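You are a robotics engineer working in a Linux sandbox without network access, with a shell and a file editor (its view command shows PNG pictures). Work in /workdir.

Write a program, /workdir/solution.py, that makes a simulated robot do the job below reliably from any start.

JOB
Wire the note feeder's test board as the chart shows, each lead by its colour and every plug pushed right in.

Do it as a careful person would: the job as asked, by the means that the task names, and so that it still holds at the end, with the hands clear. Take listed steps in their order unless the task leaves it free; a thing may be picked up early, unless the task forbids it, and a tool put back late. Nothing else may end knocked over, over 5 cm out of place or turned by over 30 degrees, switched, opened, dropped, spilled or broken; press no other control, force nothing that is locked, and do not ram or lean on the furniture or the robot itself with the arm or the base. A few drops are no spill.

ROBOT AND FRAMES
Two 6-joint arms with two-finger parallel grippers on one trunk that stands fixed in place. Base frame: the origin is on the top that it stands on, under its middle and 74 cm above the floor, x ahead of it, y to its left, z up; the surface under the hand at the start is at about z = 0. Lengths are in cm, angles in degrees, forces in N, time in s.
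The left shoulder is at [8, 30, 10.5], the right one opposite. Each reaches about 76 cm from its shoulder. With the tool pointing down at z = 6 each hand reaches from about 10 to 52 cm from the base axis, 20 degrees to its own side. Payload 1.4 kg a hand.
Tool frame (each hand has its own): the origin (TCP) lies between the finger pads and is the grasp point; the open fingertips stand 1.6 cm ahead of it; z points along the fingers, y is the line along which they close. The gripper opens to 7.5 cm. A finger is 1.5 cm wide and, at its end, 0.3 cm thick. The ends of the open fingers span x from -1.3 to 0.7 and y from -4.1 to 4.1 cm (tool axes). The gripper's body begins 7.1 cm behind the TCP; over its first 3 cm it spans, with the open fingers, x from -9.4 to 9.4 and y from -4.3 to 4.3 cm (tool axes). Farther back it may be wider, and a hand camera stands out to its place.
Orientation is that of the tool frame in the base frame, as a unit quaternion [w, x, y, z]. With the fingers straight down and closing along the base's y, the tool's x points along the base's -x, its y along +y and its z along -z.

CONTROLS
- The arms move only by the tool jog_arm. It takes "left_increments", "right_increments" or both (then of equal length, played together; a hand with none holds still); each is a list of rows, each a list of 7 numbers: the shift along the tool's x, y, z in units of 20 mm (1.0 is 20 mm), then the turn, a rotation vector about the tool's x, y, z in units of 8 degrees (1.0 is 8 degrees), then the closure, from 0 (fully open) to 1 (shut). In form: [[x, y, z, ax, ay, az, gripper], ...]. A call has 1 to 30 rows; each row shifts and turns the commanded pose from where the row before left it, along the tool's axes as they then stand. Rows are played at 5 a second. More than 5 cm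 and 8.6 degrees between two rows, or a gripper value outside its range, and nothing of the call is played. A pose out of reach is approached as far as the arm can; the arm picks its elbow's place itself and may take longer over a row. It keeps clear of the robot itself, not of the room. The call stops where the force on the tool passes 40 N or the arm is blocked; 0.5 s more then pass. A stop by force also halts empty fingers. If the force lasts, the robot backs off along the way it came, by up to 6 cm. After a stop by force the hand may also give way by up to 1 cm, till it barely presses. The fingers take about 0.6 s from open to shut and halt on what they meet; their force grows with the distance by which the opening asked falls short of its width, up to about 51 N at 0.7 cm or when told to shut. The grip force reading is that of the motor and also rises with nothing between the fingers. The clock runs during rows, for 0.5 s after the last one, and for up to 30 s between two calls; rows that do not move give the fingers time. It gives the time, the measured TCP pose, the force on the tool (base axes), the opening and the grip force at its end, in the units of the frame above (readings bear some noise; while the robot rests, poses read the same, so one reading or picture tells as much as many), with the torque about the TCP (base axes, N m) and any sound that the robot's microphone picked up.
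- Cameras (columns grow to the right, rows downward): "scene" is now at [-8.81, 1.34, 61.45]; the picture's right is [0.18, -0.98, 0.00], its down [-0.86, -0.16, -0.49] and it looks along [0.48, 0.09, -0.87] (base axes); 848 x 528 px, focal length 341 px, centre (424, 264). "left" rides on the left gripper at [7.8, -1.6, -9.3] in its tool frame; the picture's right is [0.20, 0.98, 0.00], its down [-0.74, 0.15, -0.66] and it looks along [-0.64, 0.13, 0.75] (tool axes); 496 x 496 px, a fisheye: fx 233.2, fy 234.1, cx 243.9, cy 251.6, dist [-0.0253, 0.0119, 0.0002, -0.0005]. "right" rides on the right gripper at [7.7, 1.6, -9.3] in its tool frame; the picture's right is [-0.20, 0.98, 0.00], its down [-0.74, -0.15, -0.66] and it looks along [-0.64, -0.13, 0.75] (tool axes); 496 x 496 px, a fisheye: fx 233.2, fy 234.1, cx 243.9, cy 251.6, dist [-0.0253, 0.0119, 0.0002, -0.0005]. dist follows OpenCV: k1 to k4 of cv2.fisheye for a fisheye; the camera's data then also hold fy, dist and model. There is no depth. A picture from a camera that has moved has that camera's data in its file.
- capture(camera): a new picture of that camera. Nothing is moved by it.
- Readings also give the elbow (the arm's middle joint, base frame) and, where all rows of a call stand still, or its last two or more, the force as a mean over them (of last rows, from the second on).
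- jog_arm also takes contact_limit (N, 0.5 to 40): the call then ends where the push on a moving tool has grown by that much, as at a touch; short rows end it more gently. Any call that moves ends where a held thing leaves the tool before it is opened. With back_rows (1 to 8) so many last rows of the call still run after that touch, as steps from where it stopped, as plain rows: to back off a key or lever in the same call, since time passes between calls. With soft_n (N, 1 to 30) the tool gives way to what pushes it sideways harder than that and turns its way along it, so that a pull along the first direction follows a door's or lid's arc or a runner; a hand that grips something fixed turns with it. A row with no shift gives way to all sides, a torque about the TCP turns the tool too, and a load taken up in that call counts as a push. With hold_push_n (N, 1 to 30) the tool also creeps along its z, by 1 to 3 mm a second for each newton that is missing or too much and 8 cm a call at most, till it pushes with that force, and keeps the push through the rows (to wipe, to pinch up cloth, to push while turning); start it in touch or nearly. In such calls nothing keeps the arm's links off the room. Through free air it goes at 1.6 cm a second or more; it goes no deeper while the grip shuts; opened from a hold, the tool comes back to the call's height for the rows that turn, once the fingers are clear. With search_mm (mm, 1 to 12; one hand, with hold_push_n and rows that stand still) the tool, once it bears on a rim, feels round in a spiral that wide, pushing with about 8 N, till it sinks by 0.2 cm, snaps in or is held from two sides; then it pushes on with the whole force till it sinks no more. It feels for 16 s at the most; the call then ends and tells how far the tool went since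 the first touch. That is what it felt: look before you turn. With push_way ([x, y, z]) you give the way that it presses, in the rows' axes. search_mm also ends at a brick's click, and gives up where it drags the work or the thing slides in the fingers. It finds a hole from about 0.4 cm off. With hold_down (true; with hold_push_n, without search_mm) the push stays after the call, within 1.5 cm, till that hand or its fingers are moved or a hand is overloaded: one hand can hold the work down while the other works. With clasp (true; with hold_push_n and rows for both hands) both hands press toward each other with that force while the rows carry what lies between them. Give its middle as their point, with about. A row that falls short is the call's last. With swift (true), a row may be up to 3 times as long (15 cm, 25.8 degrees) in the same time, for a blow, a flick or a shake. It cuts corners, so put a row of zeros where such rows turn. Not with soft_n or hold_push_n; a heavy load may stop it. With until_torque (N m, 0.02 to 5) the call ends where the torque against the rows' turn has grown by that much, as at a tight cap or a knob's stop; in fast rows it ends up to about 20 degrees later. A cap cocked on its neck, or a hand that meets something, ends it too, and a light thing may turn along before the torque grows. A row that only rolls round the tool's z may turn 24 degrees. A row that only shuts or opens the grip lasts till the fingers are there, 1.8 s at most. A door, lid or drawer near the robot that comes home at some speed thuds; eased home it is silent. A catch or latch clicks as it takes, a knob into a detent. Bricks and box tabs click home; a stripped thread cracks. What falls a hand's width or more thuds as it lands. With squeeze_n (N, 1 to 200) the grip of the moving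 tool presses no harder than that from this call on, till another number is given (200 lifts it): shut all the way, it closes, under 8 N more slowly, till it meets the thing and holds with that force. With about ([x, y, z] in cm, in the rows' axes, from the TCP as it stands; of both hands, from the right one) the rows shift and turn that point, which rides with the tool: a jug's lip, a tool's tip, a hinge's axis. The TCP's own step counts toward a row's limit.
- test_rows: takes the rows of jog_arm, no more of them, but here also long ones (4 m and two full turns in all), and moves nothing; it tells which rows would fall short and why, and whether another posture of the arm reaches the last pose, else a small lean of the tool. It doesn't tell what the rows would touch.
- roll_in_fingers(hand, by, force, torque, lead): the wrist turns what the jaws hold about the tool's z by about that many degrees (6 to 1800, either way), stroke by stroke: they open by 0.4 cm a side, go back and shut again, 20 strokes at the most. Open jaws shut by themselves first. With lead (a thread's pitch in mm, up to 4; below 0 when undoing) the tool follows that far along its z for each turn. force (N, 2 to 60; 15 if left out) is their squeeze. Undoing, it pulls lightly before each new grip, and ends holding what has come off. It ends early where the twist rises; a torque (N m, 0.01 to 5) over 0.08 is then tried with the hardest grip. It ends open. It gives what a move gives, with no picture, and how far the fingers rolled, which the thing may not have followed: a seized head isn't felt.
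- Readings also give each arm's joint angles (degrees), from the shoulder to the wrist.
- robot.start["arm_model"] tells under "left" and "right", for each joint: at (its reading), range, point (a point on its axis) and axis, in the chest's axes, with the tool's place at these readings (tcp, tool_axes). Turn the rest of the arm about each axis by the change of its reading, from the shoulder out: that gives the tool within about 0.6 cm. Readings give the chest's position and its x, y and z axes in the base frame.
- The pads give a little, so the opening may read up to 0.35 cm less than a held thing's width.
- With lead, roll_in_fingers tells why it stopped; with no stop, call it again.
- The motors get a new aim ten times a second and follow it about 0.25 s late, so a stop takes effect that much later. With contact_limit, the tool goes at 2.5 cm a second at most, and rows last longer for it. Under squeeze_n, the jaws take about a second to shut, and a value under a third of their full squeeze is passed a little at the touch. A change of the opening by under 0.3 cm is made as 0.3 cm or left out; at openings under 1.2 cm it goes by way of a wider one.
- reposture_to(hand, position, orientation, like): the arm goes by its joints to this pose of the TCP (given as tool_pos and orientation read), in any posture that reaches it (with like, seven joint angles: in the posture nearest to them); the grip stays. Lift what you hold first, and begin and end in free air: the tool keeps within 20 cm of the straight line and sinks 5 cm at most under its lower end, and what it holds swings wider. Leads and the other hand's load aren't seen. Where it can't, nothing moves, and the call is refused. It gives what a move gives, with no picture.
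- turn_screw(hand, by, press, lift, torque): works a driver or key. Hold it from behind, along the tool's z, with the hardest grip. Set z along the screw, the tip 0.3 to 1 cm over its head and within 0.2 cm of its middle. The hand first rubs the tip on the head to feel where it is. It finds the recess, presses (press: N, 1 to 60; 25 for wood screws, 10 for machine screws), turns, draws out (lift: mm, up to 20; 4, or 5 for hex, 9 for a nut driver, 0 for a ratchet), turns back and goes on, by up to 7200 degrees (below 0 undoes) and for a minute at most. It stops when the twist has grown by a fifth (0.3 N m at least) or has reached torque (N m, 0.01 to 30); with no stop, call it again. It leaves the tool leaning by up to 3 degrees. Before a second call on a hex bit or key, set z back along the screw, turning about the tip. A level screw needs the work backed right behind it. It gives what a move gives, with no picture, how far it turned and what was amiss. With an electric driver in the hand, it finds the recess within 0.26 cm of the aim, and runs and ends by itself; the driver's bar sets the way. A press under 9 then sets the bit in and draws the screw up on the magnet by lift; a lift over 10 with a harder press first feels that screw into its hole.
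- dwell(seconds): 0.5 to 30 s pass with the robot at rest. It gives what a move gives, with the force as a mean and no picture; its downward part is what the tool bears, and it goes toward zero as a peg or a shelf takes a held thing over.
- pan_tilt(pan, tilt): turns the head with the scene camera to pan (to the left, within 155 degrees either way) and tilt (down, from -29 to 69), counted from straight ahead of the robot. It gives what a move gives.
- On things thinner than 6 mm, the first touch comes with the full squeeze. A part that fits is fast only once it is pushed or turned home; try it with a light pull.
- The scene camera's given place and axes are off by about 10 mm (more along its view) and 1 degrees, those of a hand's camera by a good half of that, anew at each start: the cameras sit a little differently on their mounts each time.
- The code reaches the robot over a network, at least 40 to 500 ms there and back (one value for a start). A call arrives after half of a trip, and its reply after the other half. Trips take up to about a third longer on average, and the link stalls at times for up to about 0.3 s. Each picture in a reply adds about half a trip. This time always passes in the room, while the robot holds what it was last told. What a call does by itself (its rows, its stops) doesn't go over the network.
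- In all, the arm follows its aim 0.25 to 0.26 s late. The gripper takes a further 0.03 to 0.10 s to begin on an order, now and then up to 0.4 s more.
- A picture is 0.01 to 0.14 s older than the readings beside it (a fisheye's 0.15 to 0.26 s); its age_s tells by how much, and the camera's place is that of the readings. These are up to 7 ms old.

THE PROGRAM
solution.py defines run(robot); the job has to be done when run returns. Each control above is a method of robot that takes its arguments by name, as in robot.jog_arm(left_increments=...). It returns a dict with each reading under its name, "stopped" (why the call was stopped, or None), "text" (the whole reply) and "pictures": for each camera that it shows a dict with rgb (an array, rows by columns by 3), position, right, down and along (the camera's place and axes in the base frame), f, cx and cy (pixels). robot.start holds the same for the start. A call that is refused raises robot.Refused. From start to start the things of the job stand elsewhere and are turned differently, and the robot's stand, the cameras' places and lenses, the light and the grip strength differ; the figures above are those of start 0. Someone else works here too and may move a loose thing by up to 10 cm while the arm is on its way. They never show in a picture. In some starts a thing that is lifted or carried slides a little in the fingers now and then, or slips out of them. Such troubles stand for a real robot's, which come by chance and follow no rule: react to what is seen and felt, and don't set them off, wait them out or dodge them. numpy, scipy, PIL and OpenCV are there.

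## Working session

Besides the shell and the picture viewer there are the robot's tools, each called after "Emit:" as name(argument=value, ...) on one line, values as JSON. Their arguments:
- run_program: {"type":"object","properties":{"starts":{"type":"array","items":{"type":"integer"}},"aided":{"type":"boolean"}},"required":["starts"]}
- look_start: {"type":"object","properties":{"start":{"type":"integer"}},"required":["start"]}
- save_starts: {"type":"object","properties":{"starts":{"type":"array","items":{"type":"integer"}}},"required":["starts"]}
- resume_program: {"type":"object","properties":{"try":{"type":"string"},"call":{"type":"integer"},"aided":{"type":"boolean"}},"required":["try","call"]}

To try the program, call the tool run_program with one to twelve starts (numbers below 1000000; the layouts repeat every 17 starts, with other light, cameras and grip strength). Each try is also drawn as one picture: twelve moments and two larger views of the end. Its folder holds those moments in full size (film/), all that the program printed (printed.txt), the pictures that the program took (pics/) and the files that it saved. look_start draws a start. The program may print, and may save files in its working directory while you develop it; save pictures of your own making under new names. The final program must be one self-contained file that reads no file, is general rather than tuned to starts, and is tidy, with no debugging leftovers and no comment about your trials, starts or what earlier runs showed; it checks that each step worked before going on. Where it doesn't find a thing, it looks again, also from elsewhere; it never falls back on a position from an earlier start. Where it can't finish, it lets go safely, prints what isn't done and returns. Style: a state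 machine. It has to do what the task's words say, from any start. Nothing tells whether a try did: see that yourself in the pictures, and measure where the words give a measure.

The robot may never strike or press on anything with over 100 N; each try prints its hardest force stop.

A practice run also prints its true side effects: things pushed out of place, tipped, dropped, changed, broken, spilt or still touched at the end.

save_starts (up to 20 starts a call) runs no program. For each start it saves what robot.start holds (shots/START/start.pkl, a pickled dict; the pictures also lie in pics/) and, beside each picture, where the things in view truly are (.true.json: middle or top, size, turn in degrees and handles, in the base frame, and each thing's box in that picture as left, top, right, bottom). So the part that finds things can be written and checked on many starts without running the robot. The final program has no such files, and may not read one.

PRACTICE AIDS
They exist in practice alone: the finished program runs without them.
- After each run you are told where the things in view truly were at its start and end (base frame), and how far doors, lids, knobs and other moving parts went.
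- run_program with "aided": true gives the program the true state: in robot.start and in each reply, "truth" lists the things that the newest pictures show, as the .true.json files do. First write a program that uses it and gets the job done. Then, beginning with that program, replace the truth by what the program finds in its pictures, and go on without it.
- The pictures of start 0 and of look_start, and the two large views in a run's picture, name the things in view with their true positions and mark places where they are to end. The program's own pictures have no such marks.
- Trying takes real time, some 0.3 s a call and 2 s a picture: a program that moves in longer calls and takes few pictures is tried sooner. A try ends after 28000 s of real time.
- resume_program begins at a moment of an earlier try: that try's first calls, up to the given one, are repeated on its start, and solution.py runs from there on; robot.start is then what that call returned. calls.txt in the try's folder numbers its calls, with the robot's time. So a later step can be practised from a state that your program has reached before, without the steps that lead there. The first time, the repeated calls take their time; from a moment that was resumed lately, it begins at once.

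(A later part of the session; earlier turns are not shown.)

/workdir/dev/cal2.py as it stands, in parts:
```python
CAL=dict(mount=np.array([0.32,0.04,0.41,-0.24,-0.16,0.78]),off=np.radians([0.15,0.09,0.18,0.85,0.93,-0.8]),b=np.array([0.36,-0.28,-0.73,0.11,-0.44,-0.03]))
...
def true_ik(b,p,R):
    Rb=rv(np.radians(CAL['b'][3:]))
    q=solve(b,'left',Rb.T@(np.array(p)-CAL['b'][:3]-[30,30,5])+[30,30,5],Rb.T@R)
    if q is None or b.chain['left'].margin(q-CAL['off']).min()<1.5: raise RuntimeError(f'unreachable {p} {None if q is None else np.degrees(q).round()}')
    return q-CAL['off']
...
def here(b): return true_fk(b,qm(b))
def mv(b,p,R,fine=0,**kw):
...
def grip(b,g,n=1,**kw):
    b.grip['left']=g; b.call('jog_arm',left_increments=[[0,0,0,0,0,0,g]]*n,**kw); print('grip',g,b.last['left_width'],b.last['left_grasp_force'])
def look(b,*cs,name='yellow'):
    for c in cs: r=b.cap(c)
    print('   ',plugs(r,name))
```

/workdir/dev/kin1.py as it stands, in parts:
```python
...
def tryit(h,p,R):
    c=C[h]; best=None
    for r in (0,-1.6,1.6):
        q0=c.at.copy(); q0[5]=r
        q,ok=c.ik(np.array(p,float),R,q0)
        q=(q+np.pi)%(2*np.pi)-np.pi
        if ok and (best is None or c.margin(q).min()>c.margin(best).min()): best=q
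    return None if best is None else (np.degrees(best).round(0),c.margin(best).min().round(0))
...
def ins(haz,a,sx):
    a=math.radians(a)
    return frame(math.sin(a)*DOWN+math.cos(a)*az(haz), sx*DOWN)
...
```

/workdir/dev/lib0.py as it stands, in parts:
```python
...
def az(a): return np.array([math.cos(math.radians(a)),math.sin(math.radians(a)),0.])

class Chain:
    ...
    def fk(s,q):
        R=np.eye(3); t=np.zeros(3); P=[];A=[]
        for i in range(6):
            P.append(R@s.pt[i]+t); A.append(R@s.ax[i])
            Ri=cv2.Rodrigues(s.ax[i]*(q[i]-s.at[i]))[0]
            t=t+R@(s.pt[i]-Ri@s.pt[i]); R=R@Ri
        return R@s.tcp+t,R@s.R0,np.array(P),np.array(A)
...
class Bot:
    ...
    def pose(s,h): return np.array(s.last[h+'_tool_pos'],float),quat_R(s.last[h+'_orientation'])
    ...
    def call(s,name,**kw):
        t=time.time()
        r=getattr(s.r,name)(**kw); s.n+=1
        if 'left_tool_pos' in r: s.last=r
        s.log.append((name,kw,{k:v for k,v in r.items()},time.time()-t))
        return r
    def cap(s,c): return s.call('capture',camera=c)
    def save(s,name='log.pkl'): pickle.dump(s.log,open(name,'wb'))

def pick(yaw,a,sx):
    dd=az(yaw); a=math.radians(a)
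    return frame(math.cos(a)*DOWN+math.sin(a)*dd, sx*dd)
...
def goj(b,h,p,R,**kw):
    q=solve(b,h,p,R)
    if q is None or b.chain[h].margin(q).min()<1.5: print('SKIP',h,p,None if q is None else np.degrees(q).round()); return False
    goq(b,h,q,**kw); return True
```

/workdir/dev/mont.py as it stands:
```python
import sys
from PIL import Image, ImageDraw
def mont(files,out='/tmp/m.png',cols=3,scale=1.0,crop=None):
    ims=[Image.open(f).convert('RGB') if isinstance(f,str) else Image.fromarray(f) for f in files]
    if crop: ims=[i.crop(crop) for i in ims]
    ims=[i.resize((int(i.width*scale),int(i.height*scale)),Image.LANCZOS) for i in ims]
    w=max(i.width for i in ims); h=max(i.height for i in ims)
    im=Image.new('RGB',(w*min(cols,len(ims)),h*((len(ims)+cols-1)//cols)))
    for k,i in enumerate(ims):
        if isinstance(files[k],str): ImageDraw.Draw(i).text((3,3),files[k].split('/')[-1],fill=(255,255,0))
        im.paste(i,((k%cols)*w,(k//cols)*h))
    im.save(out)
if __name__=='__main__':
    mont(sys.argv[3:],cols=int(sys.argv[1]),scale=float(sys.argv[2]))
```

Emit:
run_program(starts=[2], aided=true)

```text
start 2: the program crashed; ended at 21 s after 17 calls; force stops 0; side effects: none; picture: runs/005_start2/film.png
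truly, at the start (base frame, cm): red lead middle [29.1, 7.1, 0.3]; red plug middle [38.8, 8.1, 0.6], turned 73.0 degrees; red plug middle [38.3, 4.1, 0.6], turned -85.0 degrees; yellow lead middle [27.2, -2.1, 0.3]; yellow plug middle [36.6, 0.6, 0.6], turned 83.0 degrees; yellow plug middle [36.9, -3.4, 0.6], turned -74.0 degrees; blue lead middle [41.1, 59.9, 0.3]; blue plug middle [43.9, 69.3, 0.6], turned 140.0 degrees; blue plug middle [47.4, 67.3, 0.6], turned -17.0 degrees; black lead middle [28.2, -12.6, 0.3]; black plug middle [37.1, -8.5, 0.6], turned 92.0 degrees; black plug middle [38.0, -12.4, 0.6], turned -65.0 degrees; test board middle [30.6, 32.2, 3.0], turned -97.0 degrees; wiring chart middle [59.9, 34.1, 13.3], turned -84.0 degrees
truly, at the end (base frame, cm): red lead middle [29.1, 7.1, 0.3]; red plug middle [38.8, 8.1, 0.6], turned 73.0 degrees; red plug middle [38.3, 4.1, 0.6], turned -85.0 degrees; yellow lead middle [27.2, -2.0, 0.3]; yellow plug middle [36.6, 0.6, 0.6], turned 81.0 degrees; yellow plug middle [36.9, -3.3, 0.6], turned -77.0 degrees; blue lead middle [41.1, 59.9, 0.3]; blue plug middle [43.9, 69.3, 0.6], turned 140.0 degrees; blue plug middle [47.4, 67.3, 0.6], turned -17.0 degrees; black lead middle [28.2, -12.6, 0.3]; black plug middle [37.1, -8.5, 0.6], turned 92.0 degrees; black plug middle [38.0, -12.4, 0.6], turned -65.0 degrees; test board middle [30.6, 32.2, 3.0], turned -97.0 degrees; wiring chart middle [59.9, 34.1, 13.3], turned -84.0 degrees
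goq right t=3.7 to [ 33. -22.   9.] err [-0.03 -0.14 -0.12] dq [ 0.1  0.3 -0.2  0.   0.6  1.1] F [3.4, -2.2, 1.3] w 7.51 stop None
mv 2 [34 10 12] err [ 0.08 -0.06 -0.3 ] [ 0.1  1.3 -0. ] F [3.1, -2.0, 0.9] w 7.51 0.0 None
mv 4 [36.9 -3.4  5. ] err [ 0.03 -0.01  0.12] [ 0.1 -0.2  0.1] F [-1.0, 2.4, -0.1] w 2.83 0.0 None
    [('yellow lead', [27.2, -2.1, 0.3], None, None, None), ('yellow plug', [36.6, 0.6, 0.6], 83.0, 90, [0.0, 1.2]), ('yellow plug', [36.9, -3.4, 0.6], -74.0, 90, [0.0, 1.2])]
mv 9 [36.9  -3.4   1.85] err [0.08 0.02 0.3 ] [-0.4 -0.4  0. ] F [2.7, -2.8, 0.2] w 2.83 0.1 None
    [('yellow lead', [27.2, -2.1, 0.3], None, None, None), ('yellow plug', [36.6, 0.6, 0.6], 83.0, 90, [0.0, 1.2]), ('yellow plug', [36.9, -3.4, 0.6], -74.0, 90, [0.0, 1.2])]
grip 1 0.05 0.0
    [('yellow lead', [27.2, -2.0, 0.3], None, None, None), ('yellow plug', [36.6, 0.6, 0.6], 81.0, 90, [0.0, 1.3]), ('yellow plug', [36.9, -3.3, 0.6], -77.0, 90, [0.0, 1.3])]
mv 15 [34.9 -3.4  7. ] err [ 0.01  0.09 -1.01] [ 0.7  0.9 -0.1] F [-2.8, 3.5, -2.6] w 0.05 0.1 None
    [('yellow lead', [27.2, -2.0, 0.3], None, None, None), ('yellow plug', [36.6, 0.6, 0.6], 81.0, 90, [0.0, 1.3]), ('yellow plug', [36.9, -3.3, 0.6], -77.0, 90, [0.0, 1.3])]
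Traceback (most recent call last):
  File "solution.py", line 164, in run
    mv(b,P+[-5,2,12],R); look(b,'left','right')
    ~~^^^^^^^^^^^^^^^^^
  File "solution.py", line 140, in mv
    q=true_ik(b,p,R); qc=q.copy()
  File "solution.py", line 135, in true_ik
    if q is None or b.chain['left'].margin(q-CAL['off']).min()<1.5: raise RuntimeError(f'unreachable {p} {None if q is None else np.degrees(q).round()}')
                                                                    ^^^^^^^^^^^^^^^^^^^^^^^^^^^^^^^^^^^^^^^^^^^^^^^^^^^^^^^^^^^^^^^^^^^^^^^^^^^^^^^^^^^^^
RuntimeError: unreachable [31.9 -1.4 12. ] [46. 39. 51. 90. 90. 48.]
```

```bash
cd /workdir/runs/005_start2; cat printed.txt | cut -c1-330; cd pics; python3 - <<'EOF'
import sys,glob; sys.path.insert(0,'/workdir/dev')
from mont import mont
import numpy as np
from PIL import Image
def L(f,g=0.7): 
    a=np.array(Image.open(f).convert('RGB'))/255.; return (np.rot90(a,2)**g*255).astype(np.uint8)
mont([L(f) for f in sorted(glob.glob('*_right.png'))[1:]],cols=4,scale=0.9)
mont(sorted(glob.glob('*_scene.png'))[1:],cols=3,out='/tmp/z.png',crop=(300,50,750,420),scale=1.2)
EOF
```

```text
goq right t=3.7 to [ 33. -22.   9.] err [-0.03 -0.14 -0.12] dq [ 0.1  0.3 -0.2  0.   0.6  1.1] F [3.4, -2.2, 1.3] w 7.51 stop None
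mv 2 [34 10 12] err [ 0.08 -0.06 -0.3 ] [ 0.1  1.3 -0. ] F [3.1, -2.0, 0.9] w 7.51 0.0 None
mv 4 [36.9 -3.4  5. ] err [ 0.03 -0.01  0.12] [ 0.1 -0.2  0.1] F [-1.0, 2.4, -0.1] w 2.83 0.0 None
    [('yellow lead', [27.2, -2.1, 0.3], None, None, None), ('yellow plug', [36.6, 0.6, 0.6], 83.0, 90, [0.0, 1.2]), ('yellow plug', [36.9, -3.4, 0.6], -74.0, 90, [0.0, 1.2])]
mv 9 [36.9  -3.4   1.85] err [0.08 0.02 0.3 ] [-0.4 -0.4  0. ] F [2.7, -2.8, 0.2] w 2.83 0.1 None
    [('yellow lead', [27.2, -2.1, 0.3], None, None, None), ('yellow plug', [36.6, 0.6, 0.6], 83.0, 90, [0.0, 1.2]), ('yellow plug', [36.9, -3.4, 0.6], -74.0, 90, [0.0, 1.2])]
grip 1 0.05 0.0
    [('yellow lead', [27.2, -2.0, 0.3], None, None, None), ('yellow plug', [36.6, 0.6, 0.6], 81.0, 90, [0.0, 1.3]), ('yellow plug', [36.9, -3.3, 0.6], -77.0, 90, [0.0, 1.3])]
mv 15 [34.9 -3.4  7. ] err [ 0.01  0.09 -1.01] [ 0.7  0.9 -0.1] F [-2.8, 3.5, -2.6] w 0.05 0.1 None
    [('yellow lead', [27.2, -2.0, 0.3], None, None, None), ('yellow plug', [36.6, 0.6, 0.6], 81.0, 90, [0.0, 1.3]), ('yellow plug', [36.9, -3.3, 0.6], -77.0, 90, [0.0, 1.3])]
Traceback (most recent call last):
  File "solution.py", line 164, in run
    mv(b,P+[-5,2,12],R); look(b,'left','right')
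    ~~^^^^^^^^^^^^^^^^^
  File "solution.py", line 140, in mv
    q=true_ik(b,p,R); qc=q.copy()
  File "solution.py", line 135, in true_ik
    if q is None or b.chain['left'].margin(q-CAL['off']).min()<1.5: raise RuntimeError(f'unreachable {p} {None if q is None else np.degrees(q).round()}')
                                                                    ^^^^^^^^^^^^^^^^^^^^^^^^^^^^^^^^^^^^^^^^^^^^^^^^^^^^^^^^^^^^^^^^^^^^^^^^^^^^^^^^^^^^^
RuntimeError: unreachable [31.9 -1.4 12. ] [46. 39. 51. 90. 90. 48.]Traceback (most recent call last):
  File "<stdin>", line 8, in <module>
  File "/workdir/dev/mont.py", line 7, in mont
    w=max(i.width for i in ims); h=max(i.height for i in ims)
ValueError: max() iterable argument is empty
```

View /tmp/m.png

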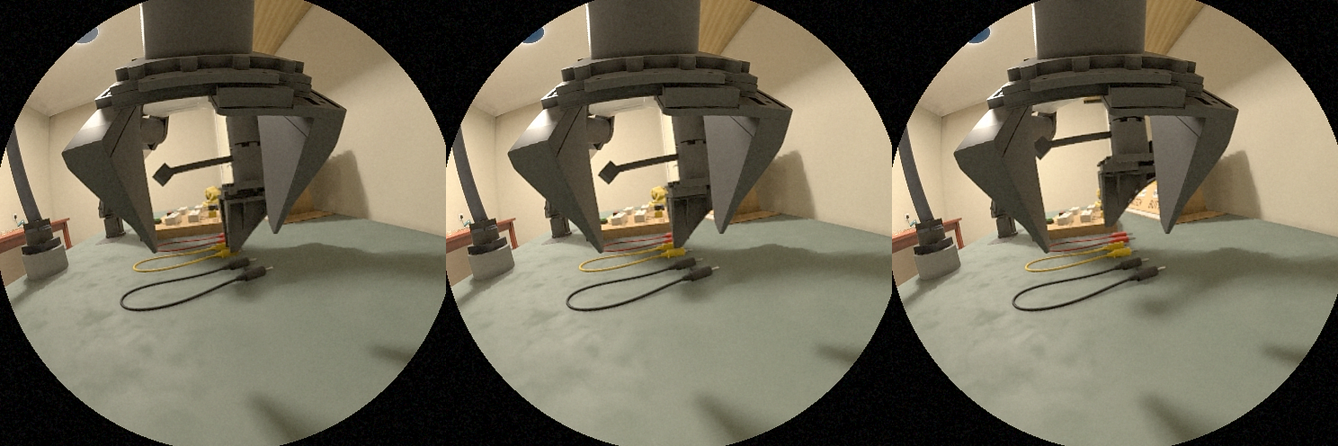

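View /tmp/z.png

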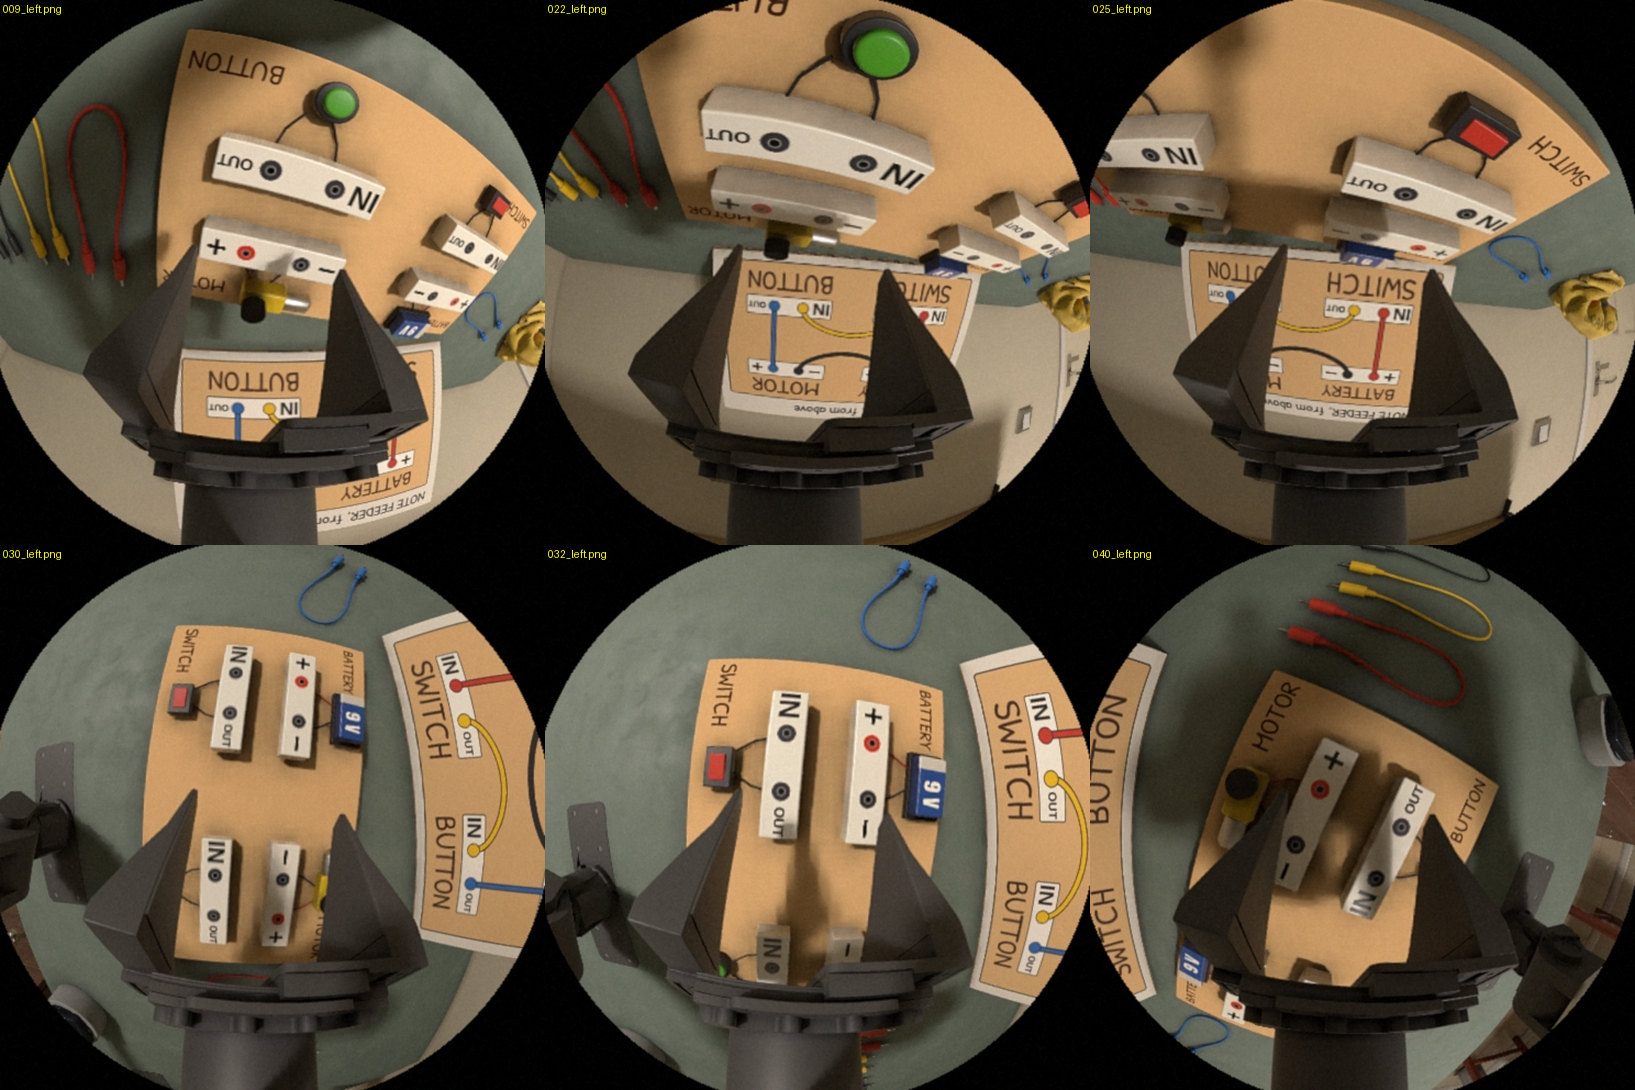

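```bash
cd /workdir/runs/005_start2/pics; ls *.png; python3 - <<'EOF'
import sys,glob; sys.path.insert(0,'/workdir/dev')
from mont import mont
import numpy as np
from PIL import Image
def L(f,g=0.6): 
    a=np.array(Image.open(f).convert('RGB'))/255.; return (np.rot90(a,2)**g*255).astype(np.uint8)
mont([L(f) for f in sorted(glob.glob('*_left.png'))[1:4]]+[L(f) for f in sorted(glob.glob('*_right.png'))[1:4]],cols=3,scale=2.4,crop=(140,170,360,390))
EOF
```

```text
000_left.png
000_right.png
000_scene.png
006_left.png
012_left.png
013_right.png
016_left.png
017_right.png
019_left.png
020_right.png
```

View /tmp/m.png

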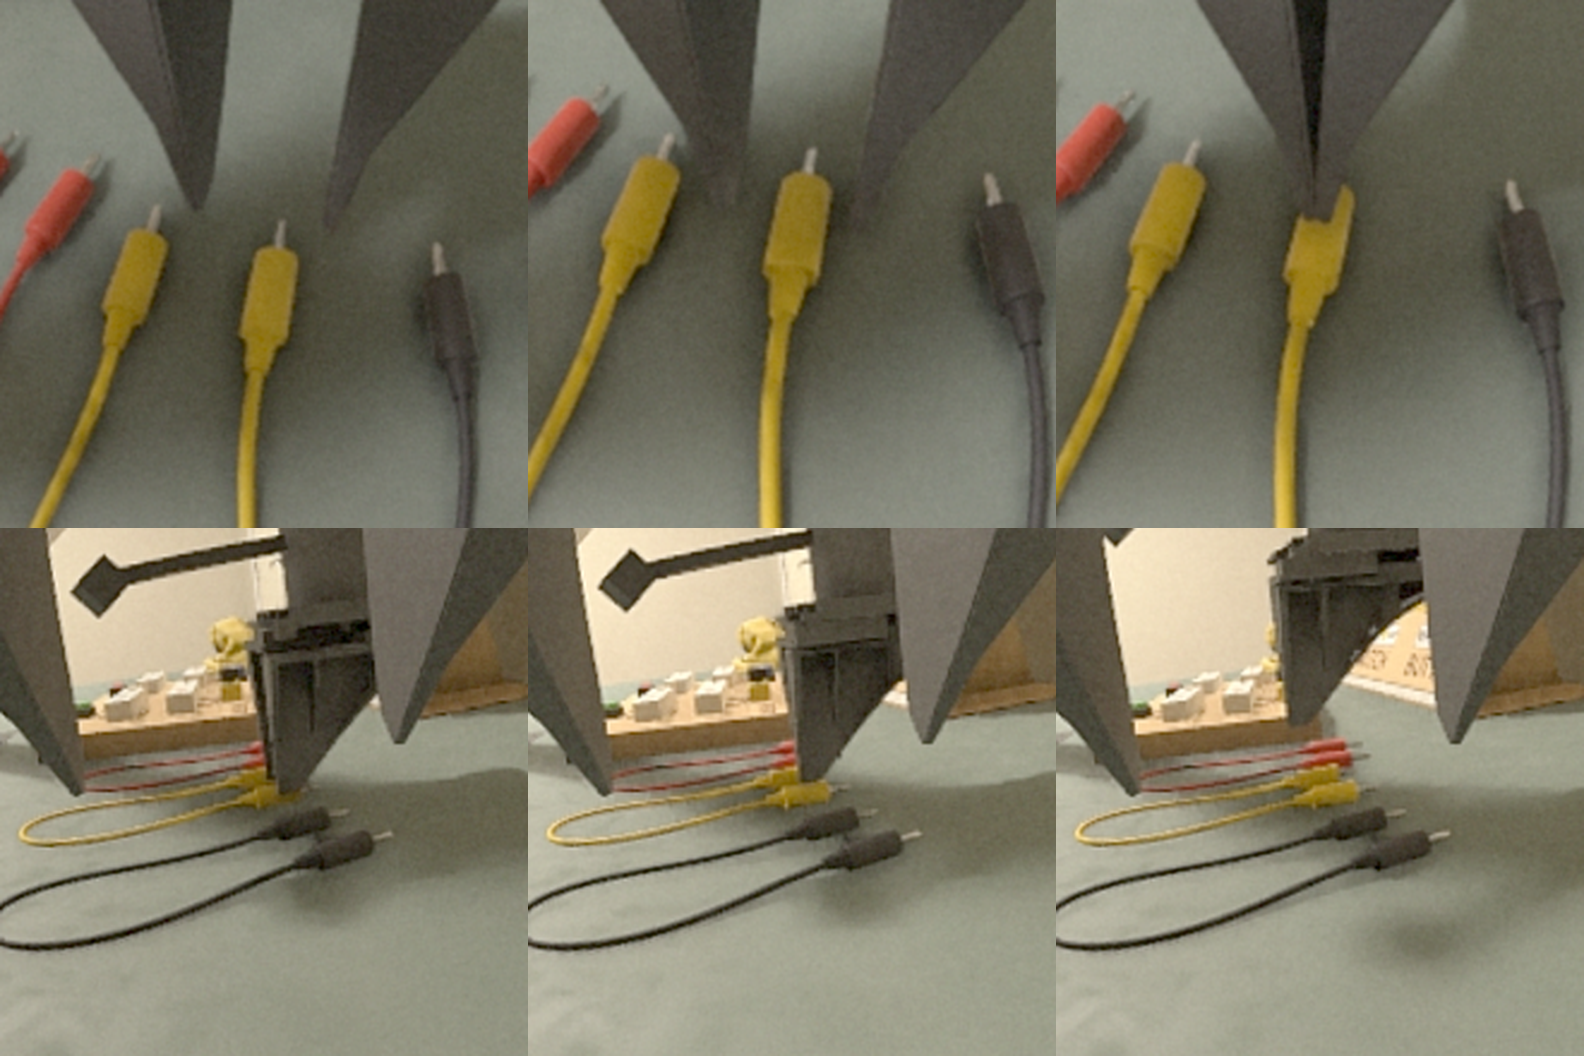

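```bash
cd /workdir/dev && cat > e4.py <<'EOF'
def run(robot):
  b=Bot(robot)
  try:
    goj(b,'right',(33,-22,9),pick(90,40,-1))
    mv(b,(34,10,12),pick(0,10,-1))
    P=np.array([36.9,-3.4,0]); yaw=2
    R=pick(yaw,0,-1)
    mv(b,P+[0,0,5],R,g=0.62,fine=1)
    for z in (2.5,2,1.6,1.2,0.8,0.4,0.0,-0.5): mv(b,P+[0,0,z],R)
    look(b,'left','right')
    mv(b,P+[0,0,0.8],R)
    grip(b,1,squeeze_n=30); look(b,'left','right')
    mv(b,P+[-2,0,7],R); look(b,'left','right')
    mv(b,P+[-5,2,12],pick(-20,15,-1)); look(b,'left','right')
    mv(b,P+[-5,2,20],pick(-30,30,-1)); look(b,'left','right','scene')
    mv(b,P+[-5,2,28],pick(-30,45,-1)); look(b,'left','right','scene')
    mv(b,P+[-5,2,38],pick(-30,70,-1)); look(b,'left','right','scene')
    b.call('dwell',seconds=3); look(b,'right','scene')
    mv(b,P+[-5,2,28],pick(-30,45,-1)); look(b,'right')
    mv(b,P+[-8,2,20],pick(-30,30,-1)); look(b,'right')
    mv(b,P+[-12,2,10],pick(-30,5,-1)); look(b,'right')
    mv(b,P+[-18,4,1.8],pick(-60,0,-1)); look(b,'right','scene')
    grip(b,0.6); mv(b,P+[-18,4,8],pick(-60,0,-1)); look(b,'left','right','scene')
  finally:
    b.save()
EOF
cat lib0.py cal2.py e4.py > ../solution.py
cat > show.py <<'EOF'
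import sys,glob,os
from mont import mont
import numpy as np
from PIL import Image, ImageDraw
def L(f,g=0.7,crop=None):
    a=np.array(Image.open(f).convert('RGB'))/255.
    if 'scene' not in f: a=np.rot90(a,2)
    im=Image.fromarray((a**g*255).astype(np.uint8))
    if crop: im=im.crop(crop)
    ImageDraw.Draw(im).text((3,3),os.path.basename(f)[:-4],fill=(255,255,0))
    return np.array(im)
if __name__=='__main__':
    import argparse
    ap=argparse.ArgumentParser(); ap.add_argument('run'); ap.add_argument('cam'); ap.add_argument('-c',type=int,default=4); ap.add_argument('-s',type=float,default=0.8)
    ap.add_argument('-r',default='1:'); ap.add_argument('-k',default=None); ap.add_argument('-o',default='/tmp/m.png'); ap.add_argument('-n',default=None); ap.add_argument('-g',type=float,default=0.7)
    a=ap.parse_args()
    d=glob.glob(f'/workdir/runs/{a.run}*')[0]
    fs=sorted([f for c in a.cam.split(',') for f in glob.glob(f'{d}/pics/*_{c}.png')],key=lambda f:int(os.path.basename(f).split('_')[0]))
    if a.n: fs=[f for f in fs if int(os.path.basename(f).split('_')[0]) in eval(a.n)]
    else: fs=eval(f'fs[{a.r}]')
    mont([L(f,a.g,eval(a.k) if a.k else None) for f in fs],cols=a.c,scale=a.s,out=a.o); print(len(fs))
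EOF
```

```text
(no output)
```

Emit:
run_program(starts=[2], aided=true)

```text
start 2: the program ran to its end; ended at 59 s after 53 calls; force stops 0; side effects: none; picture: runs/006_start2/film.png
truly, at the start (base frame, cm): red lead middle [29.1, 7.1, 0.3]; red plug middle [38.8, 8.1, 0.6], turned 73.0 degrees; red plug middle [38.3, 4.1, 0.6], turned -85.0 degrees; yellow lead middle [27.2, -2.1, 0.3]; yellow plug middle [36.6, 0.6, 0.6], turned 83.0 degrees; yellow plug middle [36.9, -3.4, 0.6], turned -74.0 degrees; blue lead middle [41.1, 59.9, 0.3]; blue plug middle [43.9, 69.3, 0.6], turned 140.0 degrees; blue plug middle [47.4, 67.3, 0.6], turned -17.0 degrees; black lead middle [28.2, -12.6, 0.3]; black plug middle [37.1, -8.5, 0.6], turned 92.0 degrees; black plug middle [38.0, -12.4, 0.6], turned -65.0 degrees; test board middle [30.6, 32.2, 3.0], turned -97.0 degrees; wiring chart middle [59.9, 34.1, 13.3], turned -84.0 degrees
truly, at the end (base frame, cm): red lead middle [29.2, 7.7, 0.3]; red plug middle [38.8, 8.1, 0.6], turned 70.0 degrees; red plug middle [38.3, 4.1, 0.6], turned -90.0 degrees; yellow lead middle [19.2, 8.9, 0.3]; yellow plug middle [28.0, 0.9, 0.6], turned 43.0 degrees; yellow plug middle [19.2, 0.5, 0.6], turned 24.0 degrees; blue lead middle [41.1, 59.9, 0.3]; blue plug middle [43.9, 69.3, 0.6], turned 140.0 degrees; blue plug middle [47.4, 67.3, 0.6], turned -17.0 degrees; black lead middle [28.2, -12.6, 0.3]; black plug middle [37.1, -8.5, 0.6], turned 92.0 degrees; black plug middle [38.0, -12.4, 0.6], turned -65.0 degrees; test board middle [30.6, 32.2, 3.0], turned -97.0 degrees
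88, [-0.3, 1.6]), ('yellow plug', [32.2, -1.4, 11.0], -34.0, 103, [9.8, 12.2])]
mv 25 [31.9 -1.4 20. ] err [-0.08  0.04 -0.78] [0.7 1.5 0.5] F [1.4, -1.7, 1.7] w 1.13 25.9 None
    [('yellow lead', [26.4, 1.9, 8.0], None, None, None), ('yellow plug', [36.7, 1.7, 0.9], -106.0, 74, [-0.5, 2.3]), ('yellow plug', [32.3, -1.5, 18.9], -37.0, 118, [17.1, 20.6])]
mv 29 [31.9 -1.4 28. ] err [ 0.03 -0.12 -0.7 ] [0.3 1.4 0.2] F [3.2, -4.4, 4.3] w 1.13 26.3 None
    [('yellow lead', [28.3, 0.6, 13.3], None, None, None), ('yellow plug', [37.1, 1.6, 1.6], -98.0, 53, [-0.4, 3.6]), ('yellow plug', [32.6, -1.8, 27.2], -35.0, 133, [25.0, 29.4])]
mv 33 [31.9 -1.4 38. ] err [ 0.16 -0.13 -0.56] [0.6 1.  0.1] F [-1.0, 1.5, -0.9] w 1.13 25.9 None
    [('yellow lead', [30.0, -1.9, 21.0], None, None, None), ('yellow plug', [29.9, -0.7, 4.0], -35.0, 2, [1.5, 6.5]), ('yellow plug', [32.8, -2.0, 37.7], -34.0, 158, [35.1, 40.2])]
    [('yellow lead', [30.4, -1.8, 20.9], None, None, None), ('yellow plug', [30.9, -0.5, 4.0], -36.0, 2, [1.5, 6.5]), ('yellow plug', [32.8, -2.0, 37.7], -34.0, 158, [35.1, 40.2])]
mv 40 [31.9 -1.4 28. ] err [-0.09  0.3   0.05] [-0.2 -0.6  0.1] F [-3.2, 3.3, -5.7] w 1.13 25.9 None
    [('yellow lead', [24.9, -0.3, 15.0], None, None, None), ('yellow plug', [30.1, 0.1, 1.8], -82.0, 44, [-0.5, 4.2]), ('yellow plug', [32.4, -1.5, 27.9], -35.0, 135, [25.7, 30.2])]
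mv 42 [28.9 -1.4 20. ] err [0.39 0.14 0.54] [-0.5 -1.   0.3] F [-1.9, 3.2, -2.4] w 1.13 26.1 None
    [('yellow lead', [22.1, 1.7, 9.7], None, None, None), ('yellow plug', [30.3, 0.6, 1.0], -112.0, 70, [-0.5, 2.4]), ('yellow plug', [29.8, -1.4, 20.3], -36.0, 121, [18.5, 22.1])]
mv 44 [24.9 -1.4 10. ] err [ 0.43 -0.23  0.6 ] [-1.2 -1.3 -0.4] F [-0.2, 3.4, -1.3] w 1.13 26.0 None
    [('yellow lead', [19.4, 3.0, 3.6], None, None, None), ('yellow plug', [30.1, 0.4, 0.7], -114.0, 88, [-0.3, 1.6]), ('yellow plug', [25.6, -1.5, 10.2], -60.0, 96, [9.3, 11.1])]
mv 46 [18.9  0.6  1.8] err [ 0.21  0.1  -0.26] [ 0.8 -0.2  0.6] F [2.4, -5.4, -0.3] w 1.13 26.7 None
    [('yellow lead', [19.2, 9.0, 0.4], None, None, None), ('yellow plug', [28.0, 0.9, 0.6], 40.0, 90, [0.0, 1.3]), ('yellow plug', [19.4, 1.0, 1.0], -176.0, 89, [0.3, 1.7])]
grip 0.6 3.04 0.0
mv 50 [18.9  0.6  8. ] err [ 0.22  0.31 -0.82] [1.  0.1 0.5] F [0.5, -2.3, -1.8] w 3.04 0.1 None
    [('yellow lead', [19.2, 8.9, 0.3], None, None, None), ('yellow plug', [28.0, 0.9, 0.6], 43.0, 90, [0.0, 1.3]), ('yellow plug', [19.2, 0.5, 0.6], 24.0, 90, [0.0, 1.3])]
```

```bash
cd /workdir/dev; head -24 ../runs/006*/printed.txt | cut -c1-250; python3 show.py 006 right; python3 show.py 006 scene -c 3 -s 1.1 -k "(300,50,750,420)" -o /tmp/z.png
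```

```text
goq right t=3.7 to [ 33. -22.   9.] err [ 0.02 -0.13 -0.2 ] dq [ 0.1  0.7 -0.4  0.2  0.6  0.7] F [4.6, -2.7, 1.6] w 7.51 stop None
mv 2 [34 10 12] err [ 0.15 -0.02 -0.39] [ 0.3  1.4 -0.5] F [1.9, -1.2, 0.3] w 7.51 0.0 None
mv 4 [36.9 -3.4  5. ] err [-0.01 -0.07  0.21] [-0.4 -0.3  0. ] F [-3.7, 5.3, -0.6] w 2.83 0.0 None
mv 5 [36.9 -3.4  2.5] err [-0.08  0.03 -0.37] [0.5 0.4 0. ] F [6.0, -5.1, 0.2] w 2.83 0.1 None
mv 6 [36.9 -3.4  2. ] err [-0.01  0.05 -0.27] [0.4 0.5 0.1] F [5.6, -5.6, 1.4] w 2.83 0.1 None
mv 7 [36.9 -3.4  1.6] err [-0.09  0.08 -0.45] [0.5 0.6 0.1] F [5.7, -6.3, 1.8] w 2.83 0.0 None
mv 8 [36.9 -3.4  1.2] err [-0.15  0.07 -0.13] [0.6 0.6 0. ] F [3.7, -2.4, 2.6] w 2.83 0.0 None
mv 9 [36.9 -3.4  0.8] err [-0.16  0.08  0.25] [0.3 0.3 0. ] F [0.3, 0.3, 2.4] w 2.83 0.0 None
mv 10 [36.9 -3.4  0.4] err [-0.12  0.1   0.65] [0.2 0.  0. ] F [5.1, -4.5, 5.6] w 2.83 0.1 None
mv 11 [36.9 -3.4  0. ] err [-0.14  0.1   1.02] [-0.2 -0.2  0. ] F [5.6, -5.2, 6.7] w 2.83 0.0 None
mv 12 [36.9 -3.4 -0.5] err [-0.12  0.08  1.48] [-0.1 -0.1  0. ] F [2.7, -2.1, 7.4] w 2.81 0.1 None
    [('yellow lead', [27.2, -2.1, 0.3], None, None, None), ('yellow plug', [36.6, 0.6, 0.6], 83.0, 90, [0.0, 1.2]), ('yellow plug', [36.9, -3.4, 0.6], -74.0, 90, [0.0, 1.2])]
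mv 15 [36.9 -3.4  0.8] err [-0.15  0.11  0.31] [-0.1 -0.1  0. ] F [-5.9, 5.8, -0.5] w 2.83 0.0 None
grip 1 1.15 26.4
    [('yellow lead', [27.2, -1.9, 0.3], None, None, None), ('yellow plug', [36.6, 0.6, 0.6], 81.0, 90, [0.0, 1.2]), ('yellow plug', [36.9, -3.1, 0.6], -90.0, 90, [0.0, 1.3])]
mv 19 [34.9 -3.4  7. ] err [ 0.09  0.24 -1.12] [ 0.7  0.7 -0.1] F [-2.1, 3.1, -2.0] w 1.13 25.2 None
    [('yellow lead', [26.5, -1.5, 1.8], None, None, None), ('yellow plug', [36.6, 0.8, 0.6], -86.0, 90, [-0.1, 1.4]), ('yellow plug', [35.2, -3.0, 5.3], -105.0, 89, [4.7, 6.0])]
mv 22 [31.9 -1.4 12. ] err [ 0.02 -0.1  -0.54] [0.1 1.  0.9] F [3.3, -3.8, 0.4] w 1.13 26.5 None
    [('yellow lead', [25.5, 1.1, 3.5], None, None, None), ('yellow plug', [36.4, 1.4, 0.7], -97.0, 88, [-0.3, 1.6]), ('yellow plug', [32.2, -1.4, 11.0], -34.0, 103, [9.8, 12.2])]
mv 25 [31.9 -1.4 20. ] err [-0.08  0.04 -0.78] [0.7 1.5 0.5] F [1.4, -1.7, 1.7] w 1.13 25.9 None
    [('yellow lead', [26.4, 1.9, 8.0], None, None, None), ('yellow plug', [36.7, 1.7, 0.9], -106.0, 74, [-0.5, 2.3]), ('yellow plug', [32.3, -1.5, 18.9], -37.0, 118, [17.1, 20.6])]
mv 29 [31.9 -1.4 28. ] err [ 0.03 -0.12 -0.7 ] [0.3 1.4 0.2] F [3.2, -4.4, 4.3] w 1.13 26.3 None
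    [('yellow lead', [28.3, 0.6, 13.3], None, None, None), ('yellow plug', [37.1, 1.6, 1.6], -98.0, 53, [-0.4, 3.6]), ('yellow plug', [32.6, -1.8, 27.2], -35.0, 133, [25.0, 29.4])]
mv 33 [31.9 -1.4 38. ] err [ 0.16 -0.13 -0.56] [0.6 1.  0.1] F [-1.0, 1.5, -0.9] w 1.13 25.9 None
13
6
```

View /tmp/m.png

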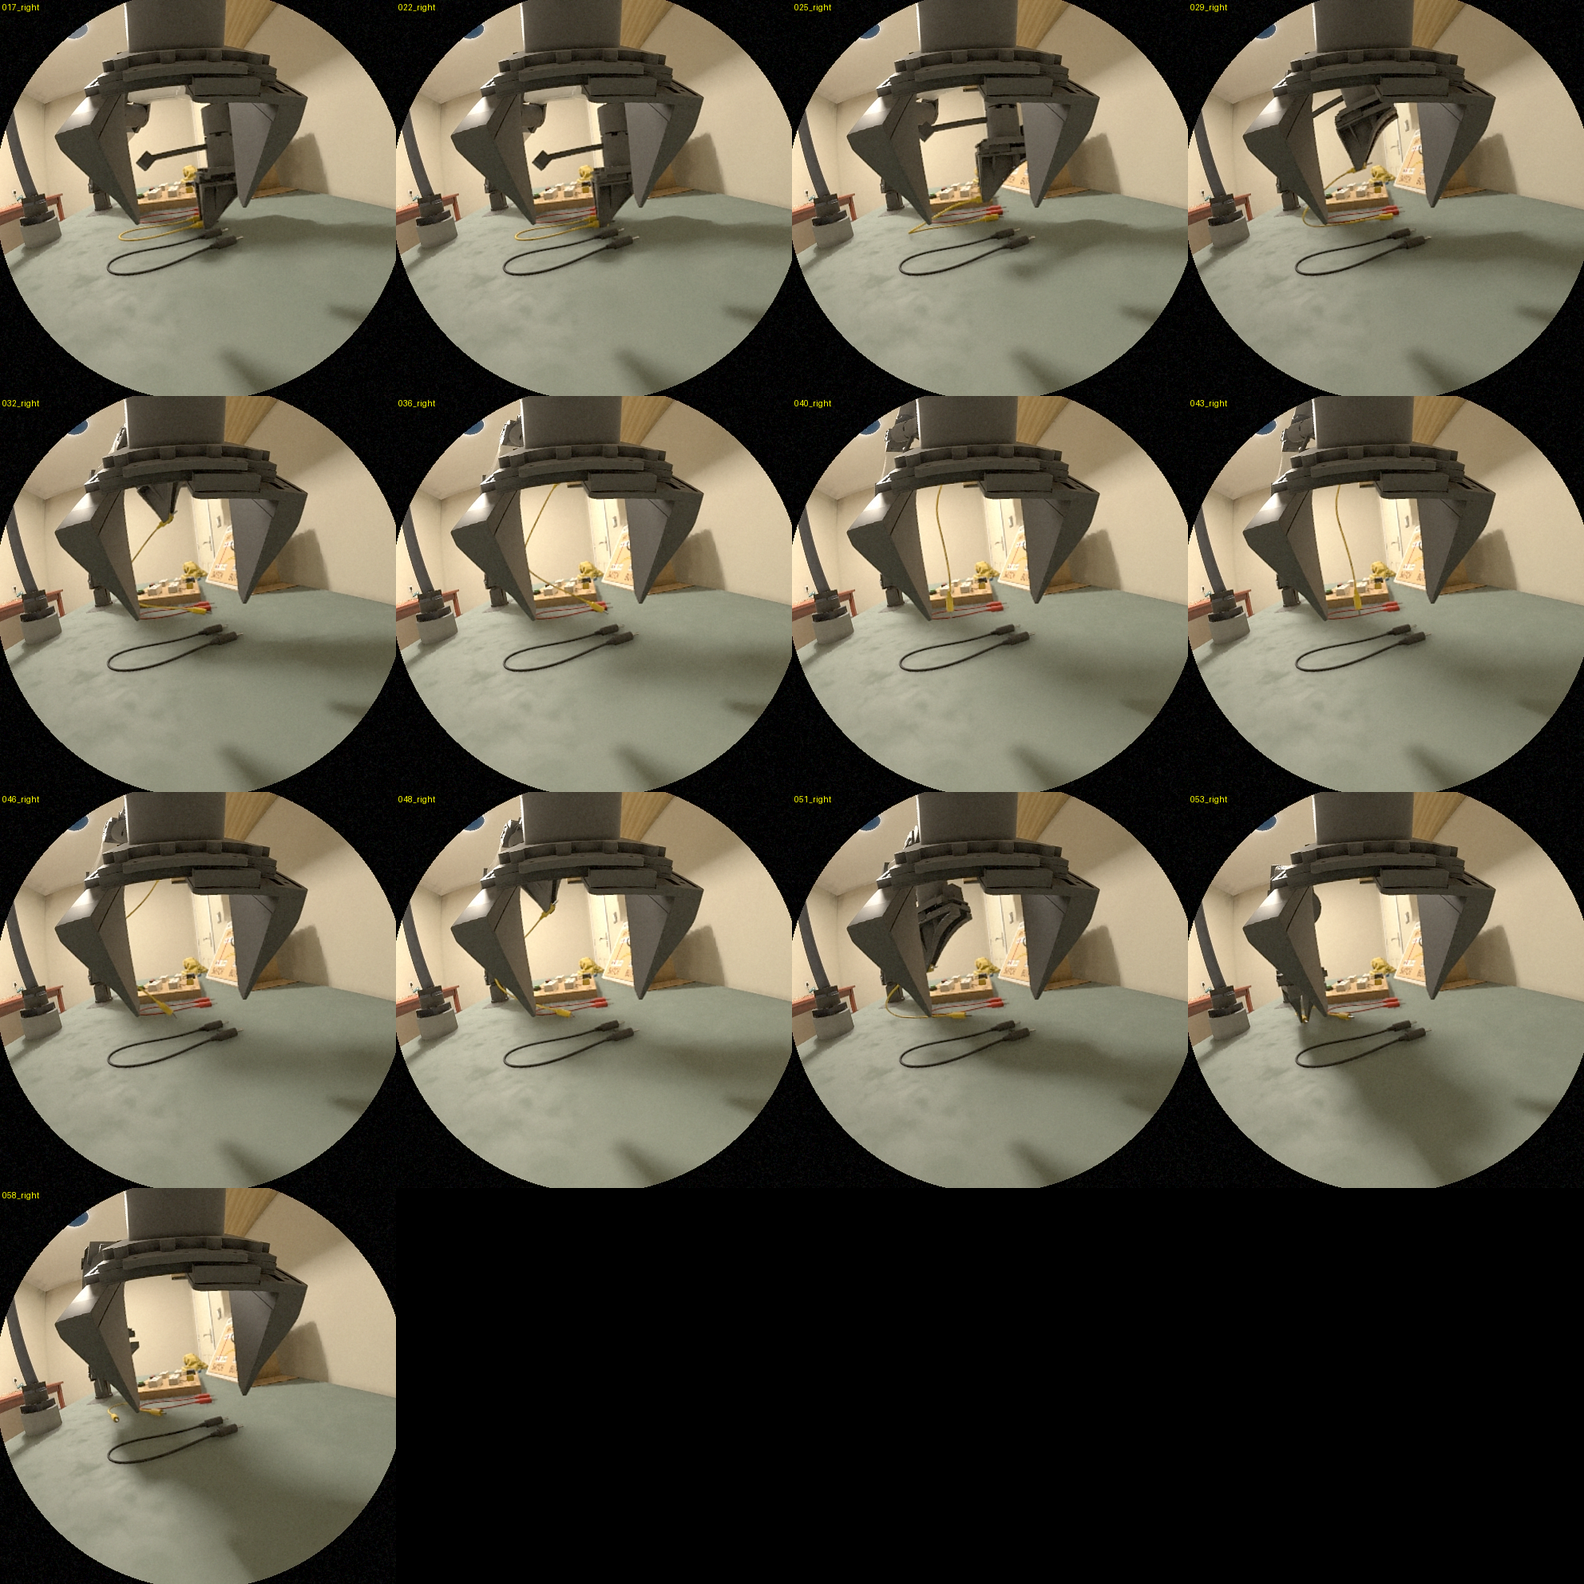

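```bash
cd /workdir/dev && cat >> cal2.py <<'EOF'
CAL['b'][2]+=0.0
TIP=np.array([-0.3,0,0.5])   # point of the tool that holds the plug's axis
def mvp(b,p,R,pt=None,**kw): mv(b,np.array(p,float)-R@(TIP if pt is None else pt),R,**kw)
def path(b,poses,g=None,**kw):
    c=b.chain['left']; P=[b.cmd['left']]+[c.fk(true_ik(b,p,R))[:2] for p,R in poses]
    if g is not None: b.grip['left']=g
    rows=[[*(a[1].T@(e[0]-a[0])/2),*(np.degrees(Rot.from_matrix(a[1].T@e[1]).as_rotvec())/8),b.grip['left']] for a,e in zip(P,P[1:])]
    b.call('jog_arm',left_increments=[[float(x) for x in r] for r in rows],**kw); b.cmd['left']=P[-1]
    t,Rt=here(b); p,R=poses[-1]
    print('path',b.n,np.round(p,2),'err',(t-p).round(2),np.degrees(Rot.from_matrix(Rt@R.T).as_rotvec()).round(1),'F',b.last['left_force'],'w',b.last['left_width'],b.last['left_grasp_force'],b.last['stopped'])
    if b.last['stopped']: b.cmd['left']=b.pose('left')
def inhand(b,r,name='yellow plug'):
    t,R=here(b); ps=[x for x in r['truth'] if x['name']==name]
    x=min(ps,key=lambda x:np.linalg.norm(np.array(x['centre'])-t))
    print('   inhand',(R.T@(np.array(x['centre'])-t)).round(2),x['centre'],'tilt',x['tilt'],'other',[(y['centre'],y['tilt']) for y in ps if y is not x])
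    return np.array(x['centre'])
BU=az(-97);BV=az(-7);BO=np.array([30.6,32.2,0])
def sock(u,v,z=4.0): return BO+u*BU+v*BV+[0,0,z]
EOF
cat > e5.py <<'EOF'
def run(robot):
  b=Bot(robot)
  try:
    goj(b,'right',(42,-17,7),pick(110,30,-1))
    mv(b,(34,10,12),pick(0,10,-1))
    P=np.array([36.6,0.6,0]); yaw=-7
    R=pick(yaw+180,0,1)
    R=pick(yaw,0,-1)
    # camera on the pin side needs the roll past its limit here: turn the lead first
    mv(b,P+[0,0,5],R,g=0.62,fine=1)
    mv(b,P+[0,0,8],pick(25,0,1) if False else R)
    R=pick(27,0,1)
    mv(b,P+[0,0,5],R,g=0.6,fine=1); look(b,'left')
    mv(b,P+[0,0,2.5],R,fine=1); mv(b,P+[0,0,1.0],R); look(b,'left')
    grip(b,1,squeeze_n=20); inhand(b,b.cap('left')); b.cap('right')
    mvp(b,P+[-1,0,2.5],R)
    S=np.array([34,0,0.6]); yaw=32
    mvp(b,S+[0,0,0.3],pick(yaw,0,1),fine=2); inhand(b,b.cap('left'))
    grip(b,1,squeeze_n=3)
    for a0,a1 in ((0,20),(20,40),(40,55)):
        path(b,[(S-pick(yaw,a,1)@TIP,pick(yaw,a,1)) for a in np.linspace(a0,a1,6)[1:]]); inhand(b,b.cap('left')); b.cap('right')
    grip(b,1,squeeze_n=200); inhand(b,b.cap('left')); b.cap('right')
    mvp(b,S+[0,0,6],pick(yaw,55,1)); inhand(b,b.cap('left')); b.cap('right')
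    mvp(b,(30,8,14),pick(yaw,10,1)); inhand(b,b.cap('left')); b.cap('right')
    mvp(b,(30,8,14),ins(yaw+180,55,1) if False else pick(yaw,-35,1)); inhand(b,b.cap('left')); b.cap('right'); b.cap('scene')
  finally:
    b.save()
EOF
python3 - <<'EOF'
import sys; sys.path.insert(0,'/workdir/dev')
import os; os.chdir('/workdir/dev')
from kin1 import *
for a in (0,20,40,55):
    print(a,[(y,(lambda r: None if r is None else (int(r[1]),int(r[0][5])))(tryit('left',(35,0,1),pick(y,a,1)))) for y in range(-180,180,15)])
for p in ((28,25,7),(30,8,14)):
  print([(y,(lambda r: None if r is None else (int(r[1]),int(r[0][5])))(tryit('left',p,pick(y,-35,1)))) for y in range(-180,180,15)])
EOF
```

```text
0 [(-180, (23, 42)), (-165, (24, 56)), (-150, (26, 70)), (-135, (27, 85)), (-120, (18, 100)), (-105, (2, 116)), (-90, (-13, 131)), (-75, (-30, 148)), (-60, (-46, 164)), (-45, (-61, -179)), (-30, (-44, -162)), (-15, (-28, -146)), (0, (-11, -129)), (15, (5, -113)), (30, (20, -98)), (45, (27, -83)), (60, (25, -68)), (75, (24, -54)), (90, (22, -40)), (105, (21, -26)), (120, (20, -13)), (135, (20, 1)), (150, (20, 14)), (165, (21, 28))]
20 [(-180, (-5, 36)), (-165, (5, 49)), (-150, (16, 62)), (-135, (26, 77)), (-120, (25, 93)), (-105, (9, 109)), (-90, (-9, 127)), (-75, (-27, 145)), (-60, (-45, 163)), (-45, (-61, -179)), (-30, (-42, -160)), (-15, (-24, -142)), (0, (-6, -124)), (15, (11, -107)), (30, (28, -90)), (45, (24, -75)), (60, (14, -61)), (75, (4, -47)), (90, (-7, -34)), (105, None), (120, None), (135, None), (150, None), (165, None)]
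40 [(-180, None), (-165, None), (-150, (0, 52)), (-135, (19, 67)), (-120, (33, 85)), (-105, (13, 105)), (-90, (-8, 126)), (-75, (-27, 145)), (-60, (-46, 164)), (-45, (-61, -179)), (-30, (-43, -161)), (-15, (-25, -143)), (0, (-5, -123)), (15, (16, -102)), (30, (35, -83)), (45, (17, -65)), (60, (-2, -50)), (75, None), (90, None), (105, None), (120, None), (135, None), (150, None), (165, None)]
55 [(-180, None), (-165, None), (-150, (-18, 42)), (-135, (10, 57)), (-120, (34, 79)), (-105, (13, 105)), (-90, (-12, 130)), (-75, (-32, 150)), (-60, (-49, 167)), (-45, (-61, -179)), (-30, (-47, -165)), (-15, (-30, -148)), (0, (-9, -127)), (15, (17, -101)), (30, (34, -75)), (45, (6, -55)), (60, (-24, -40)), (75, None), (90, None), (105, None), (120, None), (135, None), (150, None), (165, None)]
[(-180, (31, 14)), (-165, (33, 32)), (-150, (36, 50)), (-135, (36, 69)), (-120, (27, 88)), (-105, (13, 105)), (-90, (-3, 121)), (-75, (-17, 135)), (-60, (-29, 147)), (-45, (-41, 159)), (-30, (-51, 169)), (-15, (-61, 179)), (0, (-54, -172)), (15, (-44, -162)), (30, (-33, -151)), (45, (-21, -139)), (60, (-8, -126)), (75, (8, -110)), (90, (24, -93)), (105, (33, -74)), (120, (38, -55)), (135, (34, -37)), (150, (31, -19)), (165, (30, -2))]
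[(-180, (36, 45)), (-165, (26, 63)), (-150, (15, 81)), (-135, (3, 100)), (-120, (-8, 117)), (-105, (-17, 132)), (-90, (-27, 145)), (-75, (-39, 157)), (-60, (-50, 168)), (-45, (-60, 178)), (-30, (-53, -171)), (-15, (-42, -160)), (0, (-31, -149)), (15, (-19, -136)), (30, (-11, -122)), (45, (-1, -105)), (60, (11, -88)), (75, (22, -69)), (90, (33, -51)), (105, (40, -34)), (120, (45, -18)), (135, (47, -2)), (150, (46, 13)), (165, (42, 28))]
```

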